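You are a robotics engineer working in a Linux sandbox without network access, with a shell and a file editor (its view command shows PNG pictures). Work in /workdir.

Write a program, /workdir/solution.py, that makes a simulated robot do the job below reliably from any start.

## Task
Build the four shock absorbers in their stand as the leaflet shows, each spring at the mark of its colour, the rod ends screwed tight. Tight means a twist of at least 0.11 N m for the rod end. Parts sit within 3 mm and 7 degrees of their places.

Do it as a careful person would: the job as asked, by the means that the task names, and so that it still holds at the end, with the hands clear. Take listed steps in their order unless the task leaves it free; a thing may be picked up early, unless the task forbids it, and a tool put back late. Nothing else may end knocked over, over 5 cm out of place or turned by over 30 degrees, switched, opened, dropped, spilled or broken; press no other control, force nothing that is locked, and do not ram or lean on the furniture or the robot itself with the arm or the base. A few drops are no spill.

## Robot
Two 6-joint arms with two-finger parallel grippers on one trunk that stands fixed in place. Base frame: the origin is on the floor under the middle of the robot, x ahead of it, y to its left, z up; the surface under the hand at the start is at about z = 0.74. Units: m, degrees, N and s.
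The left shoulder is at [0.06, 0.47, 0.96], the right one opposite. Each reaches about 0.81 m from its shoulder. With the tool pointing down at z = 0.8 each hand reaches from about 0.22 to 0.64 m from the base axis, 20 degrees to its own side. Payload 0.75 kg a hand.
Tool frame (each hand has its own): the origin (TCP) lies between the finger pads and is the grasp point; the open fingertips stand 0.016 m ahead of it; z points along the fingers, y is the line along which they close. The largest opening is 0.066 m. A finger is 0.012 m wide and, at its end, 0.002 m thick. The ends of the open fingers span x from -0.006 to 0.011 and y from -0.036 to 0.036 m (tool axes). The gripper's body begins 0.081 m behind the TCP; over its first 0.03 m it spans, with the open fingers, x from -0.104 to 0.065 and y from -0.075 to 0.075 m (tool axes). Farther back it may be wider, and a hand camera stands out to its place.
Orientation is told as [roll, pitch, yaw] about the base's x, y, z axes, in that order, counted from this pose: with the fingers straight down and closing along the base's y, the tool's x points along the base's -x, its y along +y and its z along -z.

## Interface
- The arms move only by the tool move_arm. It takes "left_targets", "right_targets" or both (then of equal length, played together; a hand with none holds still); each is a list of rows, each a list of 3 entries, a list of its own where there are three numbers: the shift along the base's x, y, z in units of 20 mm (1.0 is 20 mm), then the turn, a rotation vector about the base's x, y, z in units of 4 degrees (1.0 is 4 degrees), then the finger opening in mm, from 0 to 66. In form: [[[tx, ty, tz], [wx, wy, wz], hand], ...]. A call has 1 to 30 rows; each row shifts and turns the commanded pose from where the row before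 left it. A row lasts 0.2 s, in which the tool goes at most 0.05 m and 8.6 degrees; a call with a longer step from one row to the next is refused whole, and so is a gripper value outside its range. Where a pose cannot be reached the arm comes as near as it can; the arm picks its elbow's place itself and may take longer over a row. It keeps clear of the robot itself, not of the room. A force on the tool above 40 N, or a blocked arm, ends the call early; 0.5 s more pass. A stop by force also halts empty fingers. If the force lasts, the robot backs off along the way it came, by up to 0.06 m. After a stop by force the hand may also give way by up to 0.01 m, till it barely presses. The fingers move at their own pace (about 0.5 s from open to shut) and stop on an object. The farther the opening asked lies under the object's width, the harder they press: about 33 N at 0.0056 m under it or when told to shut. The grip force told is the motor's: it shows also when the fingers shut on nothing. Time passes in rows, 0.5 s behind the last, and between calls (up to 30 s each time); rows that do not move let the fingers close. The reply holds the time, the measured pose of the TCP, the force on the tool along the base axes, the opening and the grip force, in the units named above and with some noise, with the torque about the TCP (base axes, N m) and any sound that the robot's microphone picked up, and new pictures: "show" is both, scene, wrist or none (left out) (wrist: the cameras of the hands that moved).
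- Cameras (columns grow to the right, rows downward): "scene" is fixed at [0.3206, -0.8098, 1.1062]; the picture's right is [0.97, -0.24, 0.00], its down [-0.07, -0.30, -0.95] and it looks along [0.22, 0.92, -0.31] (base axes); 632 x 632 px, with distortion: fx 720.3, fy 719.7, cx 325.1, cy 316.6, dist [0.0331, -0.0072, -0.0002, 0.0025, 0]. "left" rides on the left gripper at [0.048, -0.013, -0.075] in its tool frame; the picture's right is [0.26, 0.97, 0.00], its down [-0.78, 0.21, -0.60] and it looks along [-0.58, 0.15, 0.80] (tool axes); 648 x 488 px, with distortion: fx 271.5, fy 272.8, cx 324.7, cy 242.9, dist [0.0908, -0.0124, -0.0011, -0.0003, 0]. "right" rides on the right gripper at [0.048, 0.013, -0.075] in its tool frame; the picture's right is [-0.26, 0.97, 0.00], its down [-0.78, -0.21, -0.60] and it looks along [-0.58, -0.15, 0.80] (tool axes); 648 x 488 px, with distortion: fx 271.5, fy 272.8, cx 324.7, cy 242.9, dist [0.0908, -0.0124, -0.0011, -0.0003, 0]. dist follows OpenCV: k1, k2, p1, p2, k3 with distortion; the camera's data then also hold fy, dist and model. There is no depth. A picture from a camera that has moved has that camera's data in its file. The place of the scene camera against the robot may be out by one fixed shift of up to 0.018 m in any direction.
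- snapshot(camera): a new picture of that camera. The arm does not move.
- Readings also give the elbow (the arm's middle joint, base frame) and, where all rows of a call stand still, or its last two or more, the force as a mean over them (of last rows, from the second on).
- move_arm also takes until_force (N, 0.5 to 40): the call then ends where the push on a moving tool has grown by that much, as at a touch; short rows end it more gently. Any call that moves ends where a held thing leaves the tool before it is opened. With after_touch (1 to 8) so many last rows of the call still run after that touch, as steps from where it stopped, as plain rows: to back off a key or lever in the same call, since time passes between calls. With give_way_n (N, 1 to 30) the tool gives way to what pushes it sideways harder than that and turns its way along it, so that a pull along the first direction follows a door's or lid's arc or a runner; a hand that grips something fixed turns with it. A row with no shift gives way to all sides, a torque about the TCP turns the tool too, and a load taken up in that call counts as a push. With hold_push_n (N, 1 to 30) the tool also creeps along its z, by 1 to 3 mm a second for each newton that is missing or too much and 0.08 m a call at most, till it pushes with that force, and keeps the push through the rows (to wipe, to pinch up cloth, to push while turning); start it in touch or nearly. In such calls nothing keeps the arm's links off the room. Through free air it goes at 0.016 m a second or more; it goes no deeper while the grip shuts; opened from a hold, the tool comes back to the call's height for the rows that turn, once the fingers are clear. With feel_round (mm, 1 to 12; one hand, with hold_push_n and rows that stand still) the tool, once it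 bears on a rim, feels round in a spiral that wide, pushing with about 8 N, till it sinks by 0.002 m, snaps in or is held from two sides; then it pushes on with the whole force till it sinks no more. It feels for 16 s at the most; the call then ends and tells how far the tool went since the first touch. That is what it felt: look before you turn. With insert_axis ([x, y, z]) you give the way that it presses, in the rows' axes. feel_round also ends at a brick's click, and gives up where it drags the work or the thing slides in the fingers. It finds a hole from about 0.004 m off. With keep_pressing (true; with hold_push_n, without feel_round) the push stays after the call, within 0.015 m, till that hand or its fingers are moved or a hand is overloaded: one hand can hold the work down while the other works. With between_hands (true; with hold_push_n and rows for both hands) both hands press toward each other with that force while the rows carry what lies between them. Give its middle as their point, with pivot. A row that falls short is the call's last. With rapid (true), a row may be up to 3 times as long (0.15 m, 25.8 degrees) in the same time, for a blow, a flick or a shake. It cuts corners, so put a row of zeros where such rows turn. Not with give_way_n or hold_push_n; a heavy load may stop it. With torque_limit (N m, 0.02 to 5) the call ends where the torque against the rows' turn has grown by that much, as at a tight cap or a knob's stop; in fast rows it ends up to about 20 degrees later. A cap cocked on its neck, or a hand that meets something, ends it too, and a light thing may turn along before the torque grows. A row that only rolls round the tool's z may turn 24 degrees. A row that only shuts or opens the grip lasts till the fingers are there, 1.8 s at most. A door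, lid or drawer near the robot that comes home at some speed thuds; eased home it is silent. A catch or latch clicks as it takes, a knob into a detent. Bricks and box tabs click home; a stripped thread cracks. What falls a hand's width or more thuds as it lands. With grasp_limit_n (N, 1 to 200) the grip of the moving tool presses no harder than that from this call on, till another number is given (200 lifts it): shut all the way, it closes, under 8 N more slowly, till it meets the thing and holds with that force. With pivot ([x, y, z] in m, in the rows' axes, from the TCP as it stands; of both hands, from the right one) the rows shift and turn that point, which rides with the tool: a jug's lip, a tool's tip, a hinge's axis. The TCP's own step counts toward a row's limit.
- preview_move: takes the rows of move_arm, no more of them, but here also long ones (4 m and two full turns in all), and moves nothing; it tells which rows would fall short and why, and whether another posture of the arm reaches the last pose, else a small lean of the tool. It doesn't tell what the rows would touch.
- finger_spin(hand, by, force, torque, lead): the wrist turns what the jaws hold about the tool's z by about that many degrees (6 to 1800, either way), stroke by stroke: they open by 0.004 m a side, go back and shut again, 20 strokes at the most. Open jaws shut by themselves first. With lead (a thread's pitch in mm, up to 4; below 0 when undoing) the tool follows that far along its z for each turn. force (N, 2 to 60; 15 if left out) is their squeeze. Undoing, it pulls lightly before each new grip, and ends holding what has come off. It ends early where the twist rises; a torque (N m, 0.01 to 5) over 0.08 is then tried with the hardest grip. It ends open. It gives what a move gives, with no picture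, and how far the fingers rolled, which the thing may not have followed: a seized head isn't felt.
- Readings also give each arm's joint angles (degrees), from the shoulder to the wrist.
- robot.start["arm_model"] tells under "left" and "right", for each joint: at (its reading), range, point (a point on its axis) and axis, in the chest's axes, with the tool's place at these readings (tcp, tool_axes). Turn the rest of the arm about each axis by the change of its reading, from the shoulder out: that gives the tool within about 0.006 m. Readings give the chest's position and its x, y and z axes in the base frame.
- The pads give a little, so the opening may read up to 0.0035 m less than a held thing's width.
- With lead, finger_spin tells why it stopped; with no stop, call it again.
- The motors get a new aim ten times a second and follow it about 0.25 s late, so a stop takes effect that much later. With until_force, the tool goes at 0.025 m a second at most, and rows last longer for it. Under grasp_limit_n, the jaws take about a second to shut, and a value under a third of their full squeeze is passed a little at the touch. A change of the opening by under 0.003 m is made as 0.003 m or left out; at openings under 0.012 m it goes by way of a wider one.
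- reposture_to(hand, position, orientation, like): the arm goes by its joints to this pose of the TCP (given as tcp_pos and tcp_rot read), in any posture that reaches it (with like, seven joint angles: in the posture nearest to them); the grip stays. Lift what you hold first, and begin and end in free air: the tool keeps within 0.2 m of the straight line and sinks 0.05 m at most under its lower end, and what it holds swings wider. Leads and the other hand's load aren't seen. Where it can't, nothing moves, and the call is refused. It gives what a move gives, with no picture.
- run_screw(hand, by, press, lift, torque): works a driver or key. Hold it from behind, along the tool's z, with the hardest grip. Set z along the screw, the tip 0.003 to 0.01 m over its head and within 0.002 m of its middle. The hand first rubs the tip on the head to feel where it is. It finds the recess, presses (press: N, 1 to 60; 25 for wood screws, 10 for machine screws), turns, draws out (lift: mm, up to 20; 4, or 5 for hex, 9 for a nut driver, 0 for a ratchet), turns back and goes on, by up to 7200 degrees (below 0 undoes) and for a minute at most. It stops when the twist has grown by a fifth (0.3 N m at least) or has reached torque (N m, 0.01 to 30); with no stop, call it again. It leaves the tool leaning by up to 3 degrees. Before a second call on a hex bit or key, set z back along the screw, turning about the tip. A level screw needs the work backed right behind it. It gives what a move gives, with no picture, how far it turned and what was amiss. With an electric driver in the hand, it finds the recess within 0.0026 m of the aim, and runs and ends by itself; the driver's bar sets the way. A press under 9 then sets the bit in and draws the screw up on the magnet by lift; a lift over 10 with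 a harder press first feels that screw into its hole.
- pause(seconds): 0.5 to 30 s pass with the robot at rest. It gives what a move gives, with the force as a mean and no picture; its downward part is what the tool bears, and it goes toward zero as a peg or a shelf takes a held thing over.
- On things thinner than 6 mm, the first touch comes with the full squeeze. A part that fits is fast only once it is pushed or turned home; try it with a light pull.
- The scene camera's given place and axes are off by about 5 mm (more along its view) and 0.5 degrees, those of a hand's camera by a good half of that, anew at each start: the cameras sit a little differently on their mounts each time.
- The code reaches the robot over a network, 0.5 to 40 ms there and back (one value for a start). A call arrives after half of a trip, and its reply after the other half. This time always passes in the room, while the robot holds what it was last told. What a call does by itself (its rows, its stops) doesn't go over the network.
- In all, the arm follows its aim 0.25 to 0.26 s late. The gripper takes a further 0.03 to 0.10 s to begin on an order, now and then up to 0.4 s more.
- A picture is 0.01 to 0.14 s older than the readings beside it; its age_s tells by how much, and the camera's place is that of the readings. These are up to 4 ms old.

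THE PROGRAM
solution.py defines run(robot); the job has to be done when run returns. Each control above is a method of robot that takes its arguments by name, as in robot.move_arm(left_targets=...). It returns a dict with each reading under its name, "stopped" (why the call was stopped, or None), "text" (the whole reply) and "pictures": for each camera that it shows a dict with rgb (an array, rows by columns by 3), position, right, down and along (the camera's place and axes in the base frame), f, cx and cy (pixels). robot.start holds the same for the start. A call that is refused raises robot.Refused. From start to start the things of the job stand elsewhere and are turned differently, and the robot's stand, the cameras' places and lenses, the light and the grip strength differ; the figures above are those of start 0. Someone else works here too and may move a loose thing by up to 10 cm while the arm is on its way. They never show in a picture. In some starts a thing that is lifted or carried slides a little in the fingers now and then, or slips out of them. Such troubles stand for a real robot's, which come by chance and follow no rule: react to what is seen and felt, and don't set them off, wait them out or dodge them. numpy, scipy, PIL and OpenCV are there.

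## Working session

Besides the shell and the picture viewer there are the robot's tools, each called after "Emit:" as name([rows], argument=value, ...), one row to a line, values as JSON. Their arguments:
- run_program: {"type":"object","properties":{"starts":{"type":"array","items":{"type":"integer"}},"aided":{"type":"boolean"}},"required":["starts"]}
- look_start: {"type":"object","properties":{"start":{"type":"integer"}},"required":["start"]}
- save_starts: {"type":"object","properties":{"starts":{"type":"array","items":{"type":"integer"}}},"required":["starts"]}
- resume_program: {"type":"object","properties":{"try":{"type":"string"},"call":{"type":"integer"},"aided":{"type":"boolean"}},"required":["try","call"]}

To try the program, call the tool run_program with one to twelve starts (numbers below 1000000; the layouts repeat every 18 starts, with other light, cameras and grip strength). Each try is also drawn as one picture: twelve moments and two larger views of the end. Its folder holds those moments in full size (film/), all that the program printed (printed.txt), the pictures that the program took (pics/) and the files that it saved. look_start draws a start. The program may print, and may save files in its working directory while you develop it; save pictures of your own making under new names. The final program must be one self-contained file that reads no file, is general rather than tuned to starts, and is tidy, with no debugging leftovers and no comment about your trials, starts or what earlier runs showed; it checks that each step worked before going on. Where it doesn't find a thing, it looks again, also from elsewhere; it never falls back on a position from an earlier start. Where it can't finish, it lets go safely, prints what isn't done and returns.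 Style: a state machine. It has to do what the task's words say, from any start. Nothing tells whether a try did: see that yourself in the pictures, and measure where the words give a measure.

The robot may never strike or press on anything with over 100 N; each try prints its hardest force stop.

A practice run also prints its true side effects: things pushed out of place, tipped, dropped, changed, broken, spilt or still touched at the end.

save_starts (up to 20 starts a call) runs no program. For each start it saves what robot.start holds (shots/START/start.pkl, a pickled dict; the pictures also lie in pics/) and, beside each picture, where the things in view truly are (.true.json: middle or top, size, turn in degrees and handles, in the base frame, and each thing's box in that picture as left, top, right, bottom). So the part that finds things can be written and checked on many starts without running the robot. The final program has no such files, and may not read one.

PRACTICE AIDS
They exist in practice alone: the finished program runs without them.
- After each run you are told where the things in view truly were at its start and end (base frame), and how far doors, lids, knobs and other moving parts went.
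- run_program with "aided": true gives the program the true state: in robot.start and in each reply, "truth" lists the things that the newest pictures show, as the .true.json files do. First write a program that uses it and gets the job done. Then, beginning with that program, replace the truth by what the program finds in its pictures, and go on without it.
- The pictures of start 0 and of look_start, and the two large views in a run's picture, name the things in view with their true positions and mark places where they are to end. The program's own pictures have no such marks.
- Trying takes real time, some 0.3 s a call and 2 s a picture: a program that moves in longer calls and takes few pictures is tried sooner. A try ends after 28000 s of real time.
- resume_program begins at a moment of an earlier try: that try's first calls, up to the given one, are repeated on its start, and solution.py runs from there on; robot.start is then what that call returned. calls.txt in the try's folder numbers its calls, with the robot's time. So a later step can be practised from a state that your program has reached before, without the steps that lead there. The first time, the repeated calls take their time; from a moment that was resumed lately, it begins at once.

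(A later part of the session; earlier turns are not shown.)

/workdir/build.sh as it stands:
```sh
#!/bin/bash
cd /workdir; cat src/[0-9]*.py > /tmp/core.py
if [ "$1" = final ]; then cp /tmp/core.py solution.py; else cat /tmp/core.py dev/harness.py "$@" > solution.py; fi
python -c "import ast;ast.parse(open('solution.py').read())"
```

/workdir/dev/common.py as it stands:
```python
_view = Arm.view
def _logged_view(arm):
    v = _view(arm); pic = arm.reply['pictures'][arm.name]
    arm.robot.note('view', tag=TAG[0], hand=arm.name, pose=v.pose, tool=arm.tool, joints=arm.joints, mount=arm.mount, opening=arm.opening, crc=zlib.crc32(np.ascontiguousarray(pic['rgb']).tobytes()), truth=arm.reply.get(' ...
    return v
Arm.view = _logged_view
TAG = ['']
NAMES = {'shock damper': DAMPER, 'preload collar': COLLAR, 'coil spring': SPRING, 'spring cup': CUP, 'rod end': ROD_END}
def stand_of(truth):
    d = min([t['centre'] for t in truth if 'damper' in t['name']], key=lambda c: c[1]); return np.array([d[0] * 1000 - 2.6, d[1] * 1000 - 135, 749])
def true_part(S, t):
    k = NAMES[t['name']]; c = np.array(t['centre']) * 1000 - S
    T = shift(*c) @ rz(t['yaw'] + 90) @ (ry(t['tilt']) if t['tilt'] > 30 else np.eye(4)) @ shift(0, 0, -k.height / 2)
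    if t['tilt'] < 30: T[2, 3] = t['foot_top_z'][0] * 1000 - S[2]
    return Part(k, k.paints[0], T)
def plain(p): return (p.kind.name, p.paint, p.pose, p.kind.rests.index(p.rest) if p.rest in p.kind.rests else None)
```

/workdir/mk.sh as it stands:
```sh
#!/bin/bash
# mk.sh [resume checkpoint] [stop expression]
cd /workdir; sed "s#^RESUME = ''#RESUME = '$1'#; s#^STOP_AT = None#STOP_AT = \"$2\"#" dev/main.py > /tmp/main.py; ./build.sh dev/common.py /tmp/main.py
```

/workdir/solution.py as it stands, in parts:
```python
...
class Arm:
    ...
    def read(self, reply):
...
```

```bash
cd /workdir && cat src/70_sight.py
```

```text
# ---------------------------------------------------------------- finding parts

BOARD_GRID = box_corners(np.arange(-170, 131, 15), np.arange(-285, 286, 15), [0])
TABLE_GRID = np.stack(np.meshgrid(np.arange(*TABLE_X, 2.0), np.arange(*TABLE_Y, 2.0), [5.0]), -1)[:, :, 0]
SCENERY = [STAND_PLATE, STAND_BLOCK, TOY, LEAFLET]
HALO = 4
SURE = 0.8


def ramp(values, low, high):
    return np.clip((values - low) / (high - low), 0, 1)


def standing_out(layer, size):
    """By how much the patches narrower than so many pixels exceed their surroundings."""
    return np.minimum(cv2.morphologyEx(layer, cv2.MORPH_TOPHAT, np.ones((int(size) | 1,) * 2, np.uint8)), layer + 0.13)


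def board_colours(view):
    return sample(view.rgb, view.project(BOARD_GRID[view.shows(BOARD_GRID, SCENERY)]))


def log_levels(colours, wood):
    return np.log(colours / np.float32(wood) + np.float32([0.1, 0.12, 0.18]))


class Painting:
    """How strongly each pixel of a view shows each paint, and which pixels look at the open bench."""

    def __init__(self, view, wood, scenery):
        self.view = view
        height, width = view.rgb.shape[:2]
        pixels = np.stack(np.meshgrid(np.arange(1.5, width, 4), np.arange(1.5, height, 4)), -1)
        ground = view.on_level(pixels, TABLE_TOP)
        clear = (ground[:, 0] > TABLE_X[0]) & (ground[:, 0] < TABLE_X[1] + 40) & (abs(ground[:, 1]) < TABLE_Y[1])
        for solid in view.screens + list(scenery):
            clear[clear] = ~solid.hides(view.eye, ground[clear], 1.5)
        self.clear = np.float32(cv2.resize(np.float32(clear.reshape(pixels.shape[:2])), (width, height)) > 0.8)
        red, green, blue = np.moveaxis(log_levels(cv2.GaussianBlur(view.rgb, (0, 0), 0.7), wood), -1, 0) * self.clear
        scale = view.focal[0] / max(view.eye[2], 70)
        self.paints = {"blue": ramp(blue - red, 0.6, 0.95),
                       "red": ramp(standing_out(red - green, 40 * scale), 0.25, 0.65),
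                       "yellow": ramp(standing_out(green - blue, 40 * scale), 0.2, 0.55),
                       "dark": ramp(standing_out(-red, 22 * scale), 0.4, 0.95) * ramp(blue - red, -0.15, 0.1)}
        self.paints["dark"] *= 1 - cv2.dilate(ramp(blue - red, 0.8, 1.1), np.ones((3, 3), np.uint8))

    def seeds(self):
        """Places on the bench where a paint gathers, with a rank that favours near and upright sight."""
        near = length(TABLE_GRID[:, 0, 1:2] - self.view.eye[1]) < 330
        grid = TABLE_GRID[near]
        pixels = self.view.project(grid)
        inside = np.float32(((pixels > 0) & (pixels < self.clear.shape[::-1])).all(-1))
        for paint, layer in self.paints.items():
            blur = 5 if paint in SPRING.paints else 3
            flat = cv2.GaussianBlur(sample(layer, pixels) * inside, (0, 0), blur)
            for place in grid[(flat == cv2.dilate(flat, np.ones((4 * blur + 1,) * 2))) & (flat > 0.5 / blur)]:
                slope = angle_between(self.view.eye - place, UP)
                if slope < 60:
                    yield length(self.view.eye - place) * (1 + slope / 60), paint, place

    def match(self, part, poses, slide):
        """Slide a part's silhouettes over the picture; gives each one's likeness, share in sight and middle."""
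        shape, eye = part.kind.shape, self.view.eye
        middle = carry(poses[0], shape.middle)
        distance, ahead = length(middle - eye), unit(middle - eye)
        right = unit(np.cross(ahead, self.view.pose[:3, 1]))
        axes = np.array([right, np.cross(ahead, right), ahead])
        half = int(shape.reach * 1.1) + HALO + 2
        ticks = np.arange(-half - slide, half + slide + 1.0)
        pixels = self.view.project(middle + axes[0] * ticks[:, None] + axes[1] * ticks[:, None, None])
        clear, paint = (cv2.remap(layer, np.float32(pixels), None, cv2.INTER_LINEAR)
                        for layer in (self.clear, self.paints[part.paint]))
        paint = shape.soften(paint)
        brush = cv2.getStructuringElement(cv2.MORPH_ELLIPSE, (2 * HALO + 1,) * 2)
        results = []
        for pose in poses:
            turn, origin = axes @ pose[:3, :3], axes @ (pose[:3, 3] - eye)

            def cells(points):
                local = points @ turn.T + origin
                return local[:, :2] / local[:, 2:] * distance + half

            drawn = np.zeros((2 * half + 1,) * 2, np.float32)
            shape.draw(drawn, cells, -origin @ turn)
            drawn = shape.soften(drawn)
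            common, own, other = (cv2.matchTemplate(image, pattern, cv2.TM_CCORR) for image, pattern in (
                (paint * clear, drawn), (clear, drawn ** 2), (paint ** 2 * clear, cv2.dilate(np.float32(drawn > 0.2), brush))))
            whole = (drawn ** 2).sum() + 1e-3
            gain = np.clip(common / (own + 1e-3), shape.faintest, 1)
            likeness = 2 * gain * common / (gain ** 2 * (own + 0.15 * (whole - own)) + other)
            row, column = np.unravel_index(np.argmax(likeness), likeness.shape)
            results.append((likeness[row, column], own[row, column] / whole,
                            middle + axes[0] * (column - slide) + axes[1] * (row - slide)))
        return [np.array(column) for column in zip(*results)]

    def guess(self, part, headings, place, slide):
        """The heading and the pose at which a resting part fits best near a line of sight, and its likeness."""
        likeness, share, middles = self.match(part, [resting_pose(part, heading, self.view.eye, place)
                                                     for heading in headings], slide)
        best = np.argmax(likeness * (share > 0.5))
        return likeness[best] * (share[best] > 0.5), part.at(resting_pose(part, headings[best], self.view.eye, middles[best]))


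def resting_pose(part, heading, eye, through):
    """Pose of a part at rest whose middle lies on the line of sight through a point."""
    def placed(pose):
        middle = carry(pose, part.kind.shape.middle)
        place = eye + (through - eye) * (middle[2] - eye[2]) / min(through[2] - eye[2], -1)
        return shift(*(place - middle)) @ pose, place

    pose, place = placed(rz(heading) @ part.rest.pose)
    if ground_at(place) < 0:
        return placed(raised(pose, TABLE_TOP))[0]
    return placed(raised(ry(90), RACK_HEIGHT))[0] if part.at(pose).racked else pose


def agreement(part, paintings):
    """The heading that the nearest views agree on, its likeness there, and those views, the clearest first."""
    middle, headings = part.middle, part.rest.headings
    around = middle + ring_points(0.5 * part.kind.shape.reach, 0, 8)
    ranks = [length(middle - other.view.eye) / (other.view.shows(around).mean() + 1e-6) ** 2 for other in paintings]
    nearest = [paintings[index] for index in np.argsort(ranks)[:3] if ranks[index] < 600]
    if not nearest:
        return 0.0, 0, []
    poses = [resting_pose(part, heading, middle + 100 * UP, middle) for heading in headings]
    likeness, share, _ = (np.array(column) for column in zip(*(other.match(part, poses, 5) for other in nearest)))
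    weight = share ** 3 * likeness ** 2 + 1e-6
    mean = (weight * likeness).sum(0) / (weight.sum(0) + 0.02)
    best = np.argmax(mean)
    return mean[best], headings[best], [nearest[index] for index in np.argsort(-weight[:, best]) if share[index, best] > 0.6]


def fit_part(view, part, doubt, roll, starts, radii, others=()):
    """The best of the edge fits that begin at the given changes of a part's pose.

    The doubt is that of a nudge; roll is the doubt about the part's own axis.
    """
    centre, colour = shift(*part.kind.shape.middle), EDGE_COLOURS[part.paint]
    along = np.outer(part.pose[:3, 2], part.pose[:3, 2])
    spread = np.diag(np.square(doubt, dtype=float))
    roll = 0.02 if part.kind in (COLLAR, CUP) else roll
    spread[3:, 3:] = (np.eye(3) - along) @ spread[3:, 3:] @ (np.eye(3) - along) + along * roll ** 2

    def visible(pose):
        pose = pose @ inverse(centre)
        outline = part.kind.shape.outline(carry(inverse(pose), view.eye), colour).at(pose)
        behind = view.eye + (outline.points - view.eye) * 1.6
        return outline[view.shows(behind) & view.shows(outline.points, others)]

    fits = [fit_outline(view, visible, Fit(part.pose @ centre @ start, spread), radii, swell=0.5) for start in starts]
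    fit = max(fits, key=Fit.merit)
    fit.pose = fit.pose @ inverse(centre)
    return fit


def fit_resting(view, part):
    """Sharpen the pose of a part that lies on the bench."""
    kind = part.kind
    radii = np.maximum(np.array([3, 2, 1.5, 1, 0.8]) * 270 / length(part.middle - view.eye), 2)
    if part.racked:
        square = part.at(ry(90))
        square = square.at(shift(*(part.middle - square.middle)) @ square.pose)
        return fit_part(view, square, [3, 3, 0.7, 0.2, 0.2, 0.3], 0.2, [np.eye(4)], radii)
    near_edge = ground_at(part.middle, 16) != ground_at(part.middle, -5)
    lean = 10 if near_edge else 1.0 if part.rest.standing else 2
    roll = 30 if kind in (SPRING, DAMPER) else 12 if part.rest.standing else lean
    starts = [np.eye(4)]
    if kind is SPRING:
        starts = rz(np.arange(0, 360, 60))
    elif kind is DAMPER:
        upright = inverse(part.pose)[:3, 2]
        starts = [twist(np.r_[0, 0, 0, turn * upright]) @ rz(spun) for turn in (0, -6, 6) for spun in range(0, 180, 45)]
    return fit_part(view, part, [4, 4, 3 if near_edge else 0.5, lean, lean, 10], roll, starts, radii)


def track(painting, part):
    """Look for a resting part where it was last seen; None if it is not there."""
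    view, middle = painting.view, part.middle
    likeness, share, middles = painting.match(part, [part.pose], 8)
    way = middles[0] - view.eye
    step = view.eye + way * (middle[2] - view.eye[2]) / min(way[2], -1) - middle
    fit = max((fit_resting(view, part.at(shift(*move) @ part.pose)) for move in (step, np.zeros(3))), key=Fit.merit)
    by_paint = likeness[0] > 0.7 and share[0] > 0.3 and fit.share > 0.42
    by_edges = fit.share > 0.75 and fit.found > 30
    found = part.at(fit.pose) if by_paint or by_edges else None
    if fit.share < 0.62 and part.kind is not DAMPER:
        sureness, other = identify(painting, part.paint, middle, [painting], [part.kind])
        if sureness > SURE and (found is None or fit_resting(view, other).merit() > 1.5 * fit.merit()):
            return other
    return found


FIRM_DOUBT, SLID_DOUBT = (1.2, 0.25, 1.2, 0.7, 1.2, 0.7), (2.5, 0.3, 2.5, 1, 8, 1)
SLIPS = [twist((x, 0, z, 0, turn, 0)) for turn in (0, 15, -15, 32, -32)
         for x, z in ((0, 0), (5, 0), (-5, 0), (0, 6), (0, -6))]


def clamped(pose, contact):
    """A part's pose in the tool frame once the jaws have centred it and set its axis along their pads."""
    axis = pose[:3, 2]
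    turn = np.degrees(np.cross(axis, unit(axis * [1, 0, 1])))
    held = nudged(pose @ shift(0, 0, contact), np.r_[0, 0, 0, turn])
    held[1, 3] = 0
    return held @ shift(0, 0, -contact)


def fit_held(view, mount, part):
    """Measure a part's pose in the tool frame, and whether it has slid or swung between the pads."""
    own = copy.copy(view)
    own.move_to(mount)
    starts = rz(np.arange(0, 360, 60)) if part.kind is SPRING else [np.eye(4)]

    def attempt(pose, doubt, starts):
        roll = 30 if part.kind is SPRING else 0.5 if part.kind is DAMPER else 3
        return fit_part(own, part.at(pose), doubt, roll, starts, (9, 6, 4, 2.5, 2))

    firm, slid = (attempt(part.pose, doubt, starts) for doubt in (FIRM_DOUBT, SLID_DOUBT))
    if max(firm.share, slid.share) < 0.6:
        pivot = shift(*PAD_POINT)
        far = max((attempt(pivot @ slip @ inverse(pivot) @ part.pose, SLID_DOUBT, starts[::3]) for slip in SLIPS),
                  key=Fit.merit)
        if far.merit() > 1.3 * slid.merit():
            slid = attempt(far.pose, SLID_DOUBT, starts)
    return (slid, True) if slid.merit() > 1.25 * firm.merit() + 4 and slid.share > 0.5 else (firm, False)


STACK_BANDS = {DAMPER: (12, 9, 23, 30), COLLAR: (12, 5, 38, 41), SPRING: (11, 7, 44, 60), CUP: (12, 8, 101.5, 106),
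               ROD_END: (5, 2.5, 114, 120)}
SPRING_HUES = {"red": ((1, -1, 0), 0.24), "yellow": ((0, 1, -1), 0.11)}


def parts_shown(view, slot):
    """How many parts, from the damper up, a view from the side shows in their seats; None if the slot is hidden.

    Each is told by a band (radius, half width, lower and upper edge) on its near side: dark, or in its paint.
    """
    wood = np.median(board_colours(view), 0)
    facing = shift(0, slot, 0) @ rz(yaw_of(view.eye - (0, slot, 0)))
    for count, kind in enumerate(KINDS):
        radius, half, low, high = STACK_BANDS[kind]
        band = box_corners([0], np.linspace(-half, half, 9), np.arange(low, high, 0.5))
        band[:, 0] = np.sqrt(radius ** 2 - band[:, 1] ** 2)
        band = carry(facing, band)
        shown = view.shows(band)
        if shown.mean() < 0.6:
            return None
        levels = log_levels(sample(view.rgb, view.project(band[shown])), wood)
        hue, least = SPRING_HUES[paint_for(SPRING, slot)]
        if not (levels.mean(0) @ hue > least if kind is SPRING else np.median(levels[:, 0]) < -1.05):
            return count
    return len(KINDS)


def overlap(balls, others):
    """How deep two sets of balls reach into each other."""
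    return (balls[:, None, 3] + others[:, 3] - length(balls[:, None, :3] - others[:, :3])).max(initial=-np.inf)


def covers(part, eye, place):
    way = unit(place - eye)
    return (length(np.cross(part.balls[:, :3] - eye, way)) < part.balls[:, 3] + 5).any()


def identify(painting, paint, place, paintings, kinds=KINDS):
    """The part that best explains a patch of paint in all the views, and how sure that is."""
    guesses = [painting.guess(Part(kind, paint, None, rest), rest.headings, place, 22 if kind is SPRING else 12)
               for kind in kinds if paint in kind.paints for rest in kind.rests]
    least = max(0.6, max(likeness for likeness, _ in guesses) - 0.15)
    rated = [(*agreement(part, paintings), part) for likeness, part in guesses if likeness > least]
    least = max([0.7] + [entry[0] - 0.08 for entry in rated])
    best = (0.0, None)
    for likeness, heading, clearest, part in rated:
        if likeness < least or not clearest:
            continue
        parts = [other.guess(part, [heading], part.middle, 5)[1] for other in clearest[:2]]
        if part.kind is SPRING:
            sureness, part = likeness, parts[0]
        else:
            fits = [fit_resting(other.view, part) for other, part in zip(clearest, parts)]
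            sureness = (likeness + min(sum(fit.found for fit in fits) / (0.85 * sum(fit.sought for fit in fits) + 5), 1.1)) / 2
            part = part.at(max(fits, key=Fit.merit).pose)
        sureness -= 0.02 * part.kind.rests.index(part.rest)
        if sureness > best[0]:
            best = (sureness, part)
            part.sureness = sureness
    return best


def find_parts(paintings, known=()):
    """All parts beyond the known ones that the views show, the surest first."""
    found = []
    seeds = sorted(((*seed, painting) for painting in paintings for seed in painting.seeds()), key=lambda seed: seed[0])
    for _, paint, place, painting in seeds:
        parts = list(known) + [part for _, part in found]
        if any(covers(part, painting.view.eye, place) for part in parts
               if paint == part.paint or (paint == "dark" and part.kind in (DAMPER, CUP))):
            continue
        if paint == "dark" and RACK.hides(painting.view.eye, place[None], 4)[0]:
            continue
        sureness, part = identify(painting, paint, place, paintings)
        if sureness > SURE - 0.1:
            rivals = [entry for entry in found if overlap(part.balls, entry[1].balls) > 7]
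            if all(sureness > entry[0] for entry in rivals) and all(overlap(part.balls, other.balls) < 7 for other in known):
                found = [entry for entry in found if entry not in rivals] + [(sureness, part)]
    return [part for _, part in sorted(found, key=lambda entry: -entry[0])]
```

```bash
cd /workdir && cat src/75_screw.py; cat src/30_arm.py
```

```text
# ---------------------------------------------------------------- screwing

EYE_HEIGHT = 18.0
EYE_IN_TOOL = np.array([0.0, 0.0, 11.4])
THREAD_PITCH, THREAD_ANGLE = 0.75, 2150.0
FREE_ANGLE, MOST_ANGLE = 2090.0, 3000.0
FORK, LIGHT_PINCH = 25.0, 9.0
NARROWEST_RIM, NARROWEST_FLATS = 10.2, 4.5
SWING, WRENCH_STEP = 45.0, 11.5
SEATING_TORQUE, TIGHT_TORQUE = 0.17, 0.245


class Screwing:
    """Turns a rod end by its eye, with a tool that leans as far as the arm's reach demands.

    While the thread runs free, the last joint alone spins it in half turns with a light pinch. A hard pinch with
    leaning jaws would push the stand away, so it is tightened in quarter turns about the rod's own axis.
    The torques are those at the wrist, whose own friction takes about 0.05 N m.
    """

    def __init__(self, arms, slot, first_yaw):
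        self.slot, self.first_yaw = slot, first_yaw
        self.turned = 0.0
        self.torques = collections.deque([0.0], 3)
        self.arm = min(arms, key=lambda arm: length(self.eye - arm.model.shoulder))
        self.spin_tilt, self.wrench_tilt = self.least_tilt(np.zeros(1)), self.least_tilt(np.array([-SWING, SWING + 5]))

    @property
    def eye(self):
        return np.array([0, self.slot, ROD_END.seat + EYE_HEIGHT - THREAD_PITCH * min(self.turned, THREAD_ANGLE) / 360])

    @property
    def heading(self):
        return yaw_of(self.eye - self.arm.model.shoulder)

    @property
    def free(self):
        return self.turned < FREE_ANGLE - 10 and self.torques[-1] < SEATING_TORQUE

    @property
    def tight(self):
        return np.mean(self.torques) > TIGHT_TORQUE

    def on_eye(self, swing, tilt):
        """The tool's pose with its axis through the eye and its jaws upright, swung about the rod."""
        return shift(*self.eye) @ hanging(self.heading + swing, tilt) @ shift(*-EYE_IN_TOOL)

    def least_tilt(self, swings):
        """The tilt that keeps the elbow bent at these swings."""
        return next((tilt for tilt in range(45)
                     if (self.arm.model.joints(self.on_eye(swings, tilt))[:, 2] > 62 - 0.75 * tilt).all()), 45)

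    # ------------------------------------------------------------ spinning

    @property
    def angle(self):
        return self.arm.sign * self.arm.command[5]

    @property
    def posture(self):
        return np.r_[self.arm.model.joints(self.on_eye(0, self.spin_tilt))[:5], self.arm.joints[5]]

    @property
    def spin_start(self):
        """The tool's pose in which the jaws close on the rim of the eye."""
        tools = self.arm.model.tool(np.c_[np.tile(self.posture[:5], (180, 1)), np.arange(-90.0, 90)])
        return tools[np.argmin(abs(unit(tools[:, :2, 1]) @ rz(self.first_yaw - self.turned)[:2, 0]))]

    def pinch(self):
        """Centre the fork if need be and shut it; where it meets the eye's flats, try a quarter turn off."""
        arm = self.arm
        for _ in range(3):
            goal = arm.model.tool(self.posture)
            error = carry(arm.tool, EYE_IN_TOOL) - carry(goal, EYE_IN_TOOL)
            if length(error[:2]) > 2.5 or not -4 < error[2] < 2.5:
                arm.descend(goal, 6, EYE_IN_TOOL)
            arm.grip(LIGHT_PINCH, 200)
            if arm.opening > NARROWEST_RIM:
                return
            self.go_back(90 if self.angle > -60 else -90)
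        raise Blocked("the rod end's eye could not be gripped")

    def go_back(self, degrees):
        """Let go, steer against the arm's creep, and roll back."""
        arm, posture = self.arm, self.posture
        angle = arm.command[5]
        arm.grip(FORK)
        command = arm.resting_command(posture) + np.clip(2 * (posture - arm.joints), -0.8 * FRICTION, 0.8 * FRICTION)
        arm.resync(np.r_[command[:5], angle])
        arm.roll(-degrees)

    def spin(self):
        """One stroke on the free thread; it ends with the fork open."""
        self.pinch()
        degrees = min(90 - self.angle, FREE_ANGLE - self.turned)
        self.turned += degrees
        self.arm.roll(degrees, rest=1)
        self.torques.append(self.arm.torque)
        if self.free:
            self.go_back(180)
        else:
            self.arm.grip(FORK)

    # ------------------------------------------------------------ tightening

    @property
    def first_swing(self):
        """The swing at which the jaws meet the eye squarely, on its rim or on its flats."""
        return (self.first_yaw - self.turned - self.heading + SWING - 10) % 90 - SWING + 10

    @property
    def wrench_start(self):
        return self.on_eye(self.first_swing, self.wrench_tilt)

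    def arc(self, first, last, count):
        return self.arm.model.joints(self.on_eye(np.linspace(first, last, count), self.wrench_tilt))

    def turn(self, first, last):
        self.turned += first - last
        self.arm.follow(self.arc(first, last, 3)[1:], rest=1, gain=0)
        self.torques.append(self.arm.torque)

    def wrench(self):
        """One stroke with the hardest grip, in small steps till the rod end is tight; it ends with the fork open."""
        arm, first = self.arm, self.first_swing
        arm.grip(0, 200)
        if arm.opening < NARROWEST_FLATS:
            raise Blocked("the rod end's eye could not be gripped")
        swings = np.linspace(first, -SWING, int((first + SWING) / WRENCH_STEP) + 2)
        for step in zip(swings, swings[1:]):
            self.turn(*step)
            if self.tight:
                break
        arm.grip(FORK)
        if not self.tight:
            arm.follow(arm.paced(self.arc(-SWING, self.first_swing, 46)), gain=0)
            arm.descend(self.wrench_start, 4, EYE_IN_TOOL)

# ---------------------------------------------------------------- arms

SHOULDER = (60.0, 470.0, 960.0)
ELBOW = (59.5, 0.0, 300.0)
FOREARM, HAND = 300.0, 199.7
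JOINT_LOW = np.array([-170.0, -95, 30, -168, 10, -170])
JOINT_HIGH = np.array([170.0, 67.5, 170, 168, 120, 170])
COMMAND_LOW = np.array([-174.0, -103, 16, -174, 3, -174])
COMMAND_HIGH = np.array([174.0, 69.5, 177, 174, 125, 174])
SAG = np.array([0, 1.25, 1.1, 6.0, 7.0, 0])
FRICTION = np.array([0.12, 0.8, 0.46, 0.2, 0.26, 0.15])
RUN_UP = np.array([0.3, 0.9, 0.5, 0.45, 0.45, 0.4])
ROW_SHIFT, ROW_TURN, CALL_ROWS = 45.0, 8.0, 30
WIDEST = 66.0
NOMINAL_MOUNT = np.array([[-0.2560, -0.7756, -0.5770, 48.3], [0.9667, -0.2055, -0.1527, 12.8],
                          [-0.0005, -0.5969, 0.8023, -74.7], [0, 0, 0, 1]])
FINGER_TIP = 15.9
PAD_POINT = (4.0, 0.0, 12.0)
FINGER_BLADE = Solid([(-0.7, 0, FINGER_TIP), (9.5, 0, FINGER_TIP), (-0.7, 2, FINGER_TIP), (9.5, 2, FINGER_TIP),
                      (15.4, 2.5, -15), (15.4, 15.1, -15), (-13, 15, -15), (-28, 6, -58), (-28, 24, -58),
                      (24, 5, -58), (24, 24, -58)])
FINGER_KNUCKLE = drum(10.5, 6.3, 28.5, 12).at(shift(16.2, 0, -48) @ rx(-90))
FINGER_ROOT = box((-20, 20), (12, 45), (-62, -54))
MIRROR = np.diag([1.0, -1, 1, 1])
HAND_BODY = [box((-32, 30), (-75, 75), (-100, -60)), box((28, 66), (-25, 25), (-97, -75)),
             Solid([(x, y, z) for x, z in ((-100, -98), (-110, -120), (-65, -139), (-30, -135), (-30, -115))
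                    for y in (-25, 25)]), box((-36, 36), (-38, 38), (-225, -100))]
TRUNK_EDGE = np.array([174.0, 840.0])


def finger_solids(opening):
    return [solid.at(side @ shift(0, opening / 2, 0))
            for side in (np.eye(4), MIRROR) for solid in (FINGER_BLADE, FINGER_KNUCKLE, FINGER_ROOT)]


HAND_POINTS = np.vstack([(solid.corners[:, None] + solid.corners).reshape(-1, 3) / 2 for solid in HAND_BODY]
                        + [solid.corners for solid in finger_solids(WIDEST)[::3]])
HAND_POINTS = np.unique(HAND_POINTS, axis=0)


def finger_outline(opening):
    half = Outline.join([
        Outline.line((-0.72, 0.08, FINGER_TIP), (-20.8, 5.55, -40), 26, (-1, -1, 0), LIGHTER),
        Outline.line((0.5, 0.08, FINGER_TIP), (8.5, 0.08, FINGER_TIP), 7, (0, -1, 0.5), LIGHTER),
        Outline.line((9.5, 0.58, FINGER_TIP), (15.4, 15.1, -15), 18, (1, 0.5, 1), LIGHTER)]).at(shift(0, opening / 2, 0))
    return Outline.join([half, half.at(MIRROR)])


def links(sign, joints):
    """Frames of the shoulder, the elbow, the wrist and the tool in the base frame."""
    q = np.moveaxis(np.asarray(joints, float), -1, 0)
    shoulder = shift(SHOULDER[0], -sign * SHOULDER[1], SHOULDER[2]) @ rz(sign * q[0]) @ ry(q[1])
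    elbow = shoulder @ shift(*ELBOW) @ ry(q[2])
    wrist = elbow @ shift(0, 0, FOREARM) @ rz(sign * q[3]) @ ry(q[4])
    return shoulder, elbow, wrist, wrist @ rz(sign * q[5]) @ shift(0, 0, HAND)


def joints_for(sign, tool):
    """Joint angles, elbow up and wrist bent forward, for tool poses in the base frame; NaN out of reach."""
    wrist = tool[..., :3, 3] - HAND * tool[..., :3, 2] - [SHOULDER[0], -sign * SHOULDER[1], SHOULDER[2]]
    upper, crank = np.hypot(ELBOW[0], ELBOW[2]), np.arctan2(ELBOW[0], ELBOW[2])
    cosine = (length(wrist) ** 2 - upper ** 2 - FOREARM ** 2) / (2 * upper * FOREARM)
    bend = np.arccos(np.where(abs(cosine) <= 1, cosine, np.nan))
    waist = np.degrees(np.arctan2(wrist[..., 1], wrist[..., 0]))
    lift = np.degrees(np.arctan2(length(wrist[..., :2]), wrist[..., 2]) - crank
                      - np.arctan2(FOREARM * np.sin(bend), upper + FOREARM * cosine))
    elbow = np.degrees(bend + crank)
    rest = ry(-lift - elbow) @ rz(-waist) @ tool
    return np.stack([sign * waist, lift, elbow, sign * np.degrees(np.arctan2(rest[..., 1, 2], rest[..., 0, 2])),
                     np.degrees(np.arccos(np.clip(rest[..., 2, 2], -1, 1))),
                     sign * np.degrees(np.arctan2(rest[..., 2, 1], -rest[..., 2, 0]))], -1)


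def weight_levers(sign, joints):
    """Lever of the arm's own weight on each joint, in m of the hand's weight."""
    shoulder, elbow, wrist, tool = links(sign, joints)
    s, e, w = shoulder[..., :3, 3], elbow[..., :3, 3], wrist[..., :3, 3]
    hand, fore, upper = w + 90 * tool[..., :3, 2], (e + w) / 2, (s + e) / 2

    def lever(point, origin, axis):
        return (np.cross(point - origin, -UP) * axis).sum(-1) / 1000

    pitch = shoulder[..., :3, 1]
    none = np.zeros(s.shape[:-1])
    return np.stack([none, lever(hand, s, pitch) + 0.9 * lever(fore, s, pitch) + 0.8 * lever(upper, s, pitch),
                     lever(hand, e, pitch) + 0.9 * lever(fore, e, pitch), sign * lever(hand, w, elbow[..., :3, 2]),
                     lever(hand, w, wrist[..., :3, 1]), none], -1)


def hanging(heading, tilt, roll=0):
    """Tool orientation with the fingers tilted from straight down toward the heading."""
    return rz(heading) @ ry(180 - np.asarray(tilt)) @ rz(roll)


class Calibration:
    """Where the tool truly is for given joint readings, learnt from the camera's views of the stand.

    The unknowns are the joints' offsets, their give under the arm's weight, the base's place and the tool's.
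    """
    DOUBT = np.array([1.5, 1.5, 1.5, 4, 4, 3] + [0.01, 1.5, 1.5, 4, 4, 0.01]
                     + [40, 40, 3, 0.15, 0.15, 1.5] + [1.5, 1.5, 2.5, 0.3, 0.3, 0.3])

    def __init__(self, sign, base):
        self.sign, self.base = sign, base
        self.values = np.zeros(len(self.DOUBT))
        self.sightings = []

    @property
    def shoulder(self):
        return (twist(self.values[12:18]) @ self.base @ links(self.sign, np.zeros(6))[0])[:3, 3]

    def tool(self, joints, values=None):
        values = self.values if values is None else values
        true = joints + values[:6] + values[6:12] * weight_levers(self.sign, joints)
        return twist(values[12:18]) @ self.base @ links(self.sign, true)[3] @ twist(values[18:])

    def joints(self, tool):
        values = self.values
        true = joints_for(self.sign, inverse(twist(values[12:18]) @ self.base) @ tool @ inverse(twist(values[18:])))
        read = true - values[:6]
        for _ in range(2):
            read = true - values[:6] - values[6:12] * weight_levers(self.sign, read)
        return read

    def reframe(self, change):
        """Carry all that is known over into a new world frame."""
        place = twist(self.values[12:18])
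        self.base = inverse(place) @ change @ place @ self.base
        self.sightings = [(joints, change @ tool, spread) for joints, tool, spread in self.sightings]

    def learn(self, joints, tool, spread):
        """Add a measured tool pose; sightings from postures like this one count the most."""
        self.sightings = self.sightings[:8] + self.sightings[8:][-30:] + [(joints, tool, spread)]
        postures, tools, spreads = (np.array(column) for column in zip(*self.sightings))
        far = 1 - np.exp(-length((postures - joints) * [1, 1, 1, 0.4, 0.4, 0.4]) / 25)
        slack = (0.15 + 0.55 * far)[:, None] * [1, 1, 1, 0.3, 0.3, 0.3]
        whiten = np.linalg.inv(np.linalg.cholesky(spreads + slack[:, None] ** 2 * np.eye(6)))

        def misses(values):
            return (whiten @ gap(self.tool(postures, values), tools)[..., None])[..., 0]

        for step in range(3 if len(postures) < 8 else 1):
            miss = misses(self.values)
            trust = np.repeat(1 / (1 + (length(miss) / 6) ** 2), 6) if len(postures) > 3 else np.ones(miss.size)
            slopes = np.stack([(miss - misses(self.values + 0.01 * e)).ravel() / 0.01
                               for e in np.eye(len(self.values))], 1)
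            weight = slopes.T @ (slopes * trust[:, None]) + np.diag(self.DOUBT ** -2.0)
            self.values = self.values + np.linalg.solve(
                weight, slopes.T @ (miss.ravel() * trust) - self.values / self.DOUBT ** 2)


class Blocked(Exception):
    """The robot ended a move early."""


class Arm:
    """One arm, moved in the world frame with the lag of its joints made good."""

    def __init__(self, robot, name, base):
        self.robot, self.name = robot, name
        self.sign = 1 if name == "right" else -1
        self.model = Calibration(self.sign, base)
        self.mount = NOMINAL_MOUNT if self.sign > 0 else MIRROR @ NOMINAL_MOUNT @ np.diag([-1.0, 1, 1, 1])
        self.mount_found = False
        self.trim = np.zeros((2, 6))
        self.asked = WIDEST
        self.wood = None
        self.read(robot.start)
        self.command = self.joints.copy()

    def read(self, reply):
        self.reply = reply
        pose = shift(*np.array(reply[self.name + "_tcp_pos"]) * 1000)
        pose[:3, :3] = Rotation.from_euler("xyz", reply[self.name + "_tcp_rot"], degrees=True).as_matrix()
        self.joints = joints_for(self.sign, pose @ ry(180))
        if np.isnan(self.joints).any():
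            self.joints = np.delete(reply[self.name + "_joint angles"], 2)
        self.opening = reply[self.name + "_grip_width"] * 1000
        self.torque = -np.dot(reply[self.name + "_moment"], (pose @ ry(180))[:3, 2])

    @property
    def tool(self):
        return self.model.tool(self.joints)

    def can_reach(self, joints):
        return ((joints > JOINT_LOW) & (joints < JOINT_HIGH)).all(-1)

    def trunk_room(self, joints):
        """Room to spare between the hand and the robot's own cross bar."""
        points = carry(links(self.sign, joints)[3], HAND_POINTS)
        return length(np.maximum(points[..., ::2] - TRUNK_EDGE, 0)).min(-1) - 14

    def reposture(self, joints):
        """Go by the robot's own planner, after which the commanded pose is known exactly."""
        pose = links(self.sign, joints)[3] @ ry(180)
        angles = Rotation.from_matrix(pose[:3, :3]).as_euler("xyz", degrees=True)
        self.read(self.robot.reposture_to(hand=self.name, position=(pose[:3, 3] / 1000).tolist(),
                                          orientation=angles.tolist(), like=np.insert(joints, 2, 0).tolist()))
        self.command = np.array(joints, float)

    def resync(self, command):
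        """State the command anew, since the robot's own may have drifted from the sum of the rows."""
        with contextlib.suppress(self.robot.Refused):
            self.reposture(np.clip(command, COMMAND_LOW, COMMAND_HIGH))

    def lag(self, joints, way):
        """How far the command has to lead a joint that is moving the given way."""
        return way * FRICTION - SAG * weight_levers(self.sign, joints) + np.where(way > 0, *self.trim)

    def resting_command(self, joints):
        """The command in the middle of the joints' friction, at which the arm does not creep."""
        return joints + (self.lag(joints, 1) + self.lag(joints, -1)) / 2

    def follow(self, path, rest=0, picture=False, gain=0.4, **options):
        """Lead the joints along a path, one row to each of its points."""
        commands, reached, lead = [self.command], self.joints.copy(), self.command - self.joints
        way = np.zeros(6)
        for joints in path:
            moving = abs(joints - reached) > 0.02
            way = np.where(moving, np.sign(joints - reached), way)
            reached = np.where(moving, joints, reached)
            commands.append(reached + np.where(way == 0, lead, self.lag(reached, way)))
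        commands[1:] = np.clip(commands[1:], COMMAND_LOW, COMMAND_HIGH)
        self.play(np.array(commands), rest, picture, **options)
        surprise = (self.command - self.joints - self.lag(self.joints, way)) * abs(way)
        surprise /= max(1.0, abs(surprise).max() / 0.8)
        self.trim = np.clip(self.trim + gain * surprise * np.where([way > 0, way < 0], 1, 0.6), -0.8, 0.8)

    def play(self, commands, rest, picture=False, **options):
        """Send commanded joint angles as rows, split where a row would be too long."""
        poses = links(self.sign, commands)[3]
        steps = gap(poses[:-1], poses[1:]) if len(poses) > 1 else np.zeros((0, 6))
        rows = []
        for step in steps:
            pieces = int(max(length(step[:3]) / 49.5, length(step[3:]) / 8.5)) + 1
            rows += [[(step[:3] / pieces / 20).tolist(), (step[3:] / pieces / 4).tolist(), self.asked]] * pieces
        rows += [[[0, 0, 0], [0, 0, 0], self.asked]] * rest
        self.command = commands[-1]
        if len(steps):
            options.setdefault("give_way_n", 30)
        self.send(rows, picture, **options)

    def send(self, rows, picture=False, **options):
        for first in range(0, len(rows), CALL_ROWS):
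            if picture and first + CALL_ROWS >= len(rows):
                options["show"] = "wrist"
            self.read(self.robot.move_arm(**{self.name + "_targets": rows[first:first + CALL_ROWS]}, **options))
            if self.reply["stopped"]:
                self.command = self.joints + self.lag(self.joints, np.ones(6)) - FRICTION
                raise Blocked(self.reply["stopped"])
            if self.name + " hand out of reach" in self.reply["text"]:
                self.command = self.joints + self.lag(self.joints, np.ones(6)) - FRICTION
                raise Blocked("out of reach")

    def paced(self, path, fastest=1.0):
        """A finely divided joint path resampled to rows that start and end gently."""
        poses = links(self.sign, path)[3]
        steps = gap(poses[:-1], poses[1:])
        cost = np.maximum.reduce([length(steps[:, :3]) / ROW_SHIFT, length(steps[:, 3:]) / ROW_TURN,
                                  abs(np.diff(path, axis=0)).max(1) / 12]) / fastest
        clock = np.r_[0, np.cumsum(cost + 1e-9)]
        rows = np.r_[0.45, np.ones(max(int(np.ceil(clock[-1] - 1.2)), 0)), 0.55, 0.2]
        ticks = np.cumsum(rows) / rows.sum() * clock[-1]
        return np.stack([np.interp(ticks, clock, column) for column in path.T], 1)

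    def straight(self, goal, start=None):
        """Joint path that takes the tool straight to a pose."""
        start = self.tool if start is None else start
        vector = gap(start, goal)
        count = int(max(length(vector[:3]) / 5, length(vector[3:]) / 2)) + 2
        return self.model.joints(np.array([nudged(start, vector * t) for t in np.linspace(0, 1, count)]))

    def slide(self, goal, speed=15.0, **options):
        """Move the tool straight to a pose, by about so many mm a row."""
        path = self.straight(goal)
        if np.isnan(path).any():
            raise Blocked("out of reach")
        self.follow(self.paced(path, speed / ROW_SHIFT), **options)

    def land(self, goal, point=(0, 0, 0), tolerance=0.4):
        """Put a point of the tool where it is in the goal pose.

        Every try ends with each joint moving as it will in a descent, so that its friction repeats itself.
        """
        joints = self.model.joints(goal)
        way = np.where(self.model.joints(raised(goal, -5)) > joints, 1.0, -1.0)
        if np.isnan(joints).any():
            raise Blocked("out of reach")
        for attempt in range(6):
            if attempt % 3 == 0:
                self.resync(self.command)
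            self.follow([joints - way * RUN_UP * share for share in (1, 1, 0.4, 0.1, 0)], rest=1, gain=0.7 if attempt else 0.9)
            error = carry(self.tool, point) - carry(goal, point)
            if length(error[:2]) < tolerance * (1 + 0.25 * attempt) and abs(error[2]) < 1.2 + 0.4 * attempt:
                return
        if length(error * [1, 1, 0.4]) > 2:
            raise Blocked("the hand does not get to its place")

    def sink(self, depth, speed=2.0, **options):
        """Go straight down with the joints' lag left as it is; gives how far the tool really went."""
        start = self.tool
        rows = int(np.ceil(abs(depth) / speed))
        path = self.model.joints(np.array([raised(start, -step) for step in np.linspace(0, depth, rows + 1)]))
        if np.isnan(path).any():
            raise Blocked("out of reach")
        self.play(np.clip(self.command + path - path[0], COMMAND_LOW, COMMAND_HIGH), 1, **options)
        return start[2, 3] - self.tool[2, 3]

    def descend(self, goal, rise, point=PAD_POINT):
        """Come straight down on a pose from so far above it, and stay there."""
        self.slide(raised(goal, rise + 2), 12)
        self.land(raised(goal, rise), point, 0.5)
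        for _ in range(3):
            left = self.tool[2, 3] - goal[2, 3]
            if left < 0.7 or self.sink(left, 3) < 0.2 * left:
                break
        self.relax()

    def relax(self):
        self.play(np.array([self.command, self.resting_command(self.joints)]), 0)

    def roll(self, degrees, step=23.0, rest=0, **options):
        """Turn the last joint alone, clockwise as the tool looks."""
        count = int(abs(degrees) / step) + 1
        turn = links(self.sign, self.command)[3][:3, 2] * degrees / count / 4
        self.command = self.command + np.r_[np.zeros(5), self.sign * degrees]
        self.send([[[0, 0, 0], turn.tolist(), self.asked]] * count + [[[0, 0, 0], [0, 0, 0], self.asked]] * rest,
                  give_way_n=30, **options)

    def grip(self, opening, force=None, picture=False):
        self.asked = float(np.clip(opening, 0, WIDEST))
        options = {"grasp_limit_n": force} if force else {}
        self.play(self.command[None], 1, picture, **options)

    def view(self):
        """The hand camera's picture that came with the last reply, or a new one."""
        picture = (self.reply.get("pictures") or {}).get(self.name)
        if picture is None:
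            self.play(self.command[None], 1, True)
            picture = self.reply["pictures"][self.name]
        tool = self.tool
        return View(picture, tool @ self.mount, [solid.at(tool) for solid in finger_solids(self.opening)])

    def find_mount(self):
        """Measure where the camera sits on the hand by the outline of the open fingers, unless that is known."""
        if self.mount_found:
            return
        outline, own = finger_outline(self.opening), self.view()
        colours = own.rgb
        own.pose, own.screens, own.rgb = self.mount, [], 60 * np.log(colours + 20)

        def visible(pose):
            placed = outline.at(pose @ shift(*-self.mount[:3, 3]))
            return placed[own.shows(placed.points)]

        fit = fit_outline(own, visible, Fit(shift(*self.mount[:3, 3]), [4, 4, 4, 0.3, 0.3, 0.3]), (24, 20, 12, 6, 3), 8)
        own.rgb = colours
        fit = fit_outline(own, visible, Fit(fit.pose, [2, 2, 2, 0.3, 0.3, 0.3]), (2, 2))
        if fit.found > 50:
            self.mount, self.mount_found = inverse(fit.pose @ shift(*-self.mount[:3, 3])) @ self.mount, True
```

```bash
cd /workdir && ./mk.sh && python -c "import ast;ast.parse(open('solution.py').read())"
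```

```text
(no output)
```

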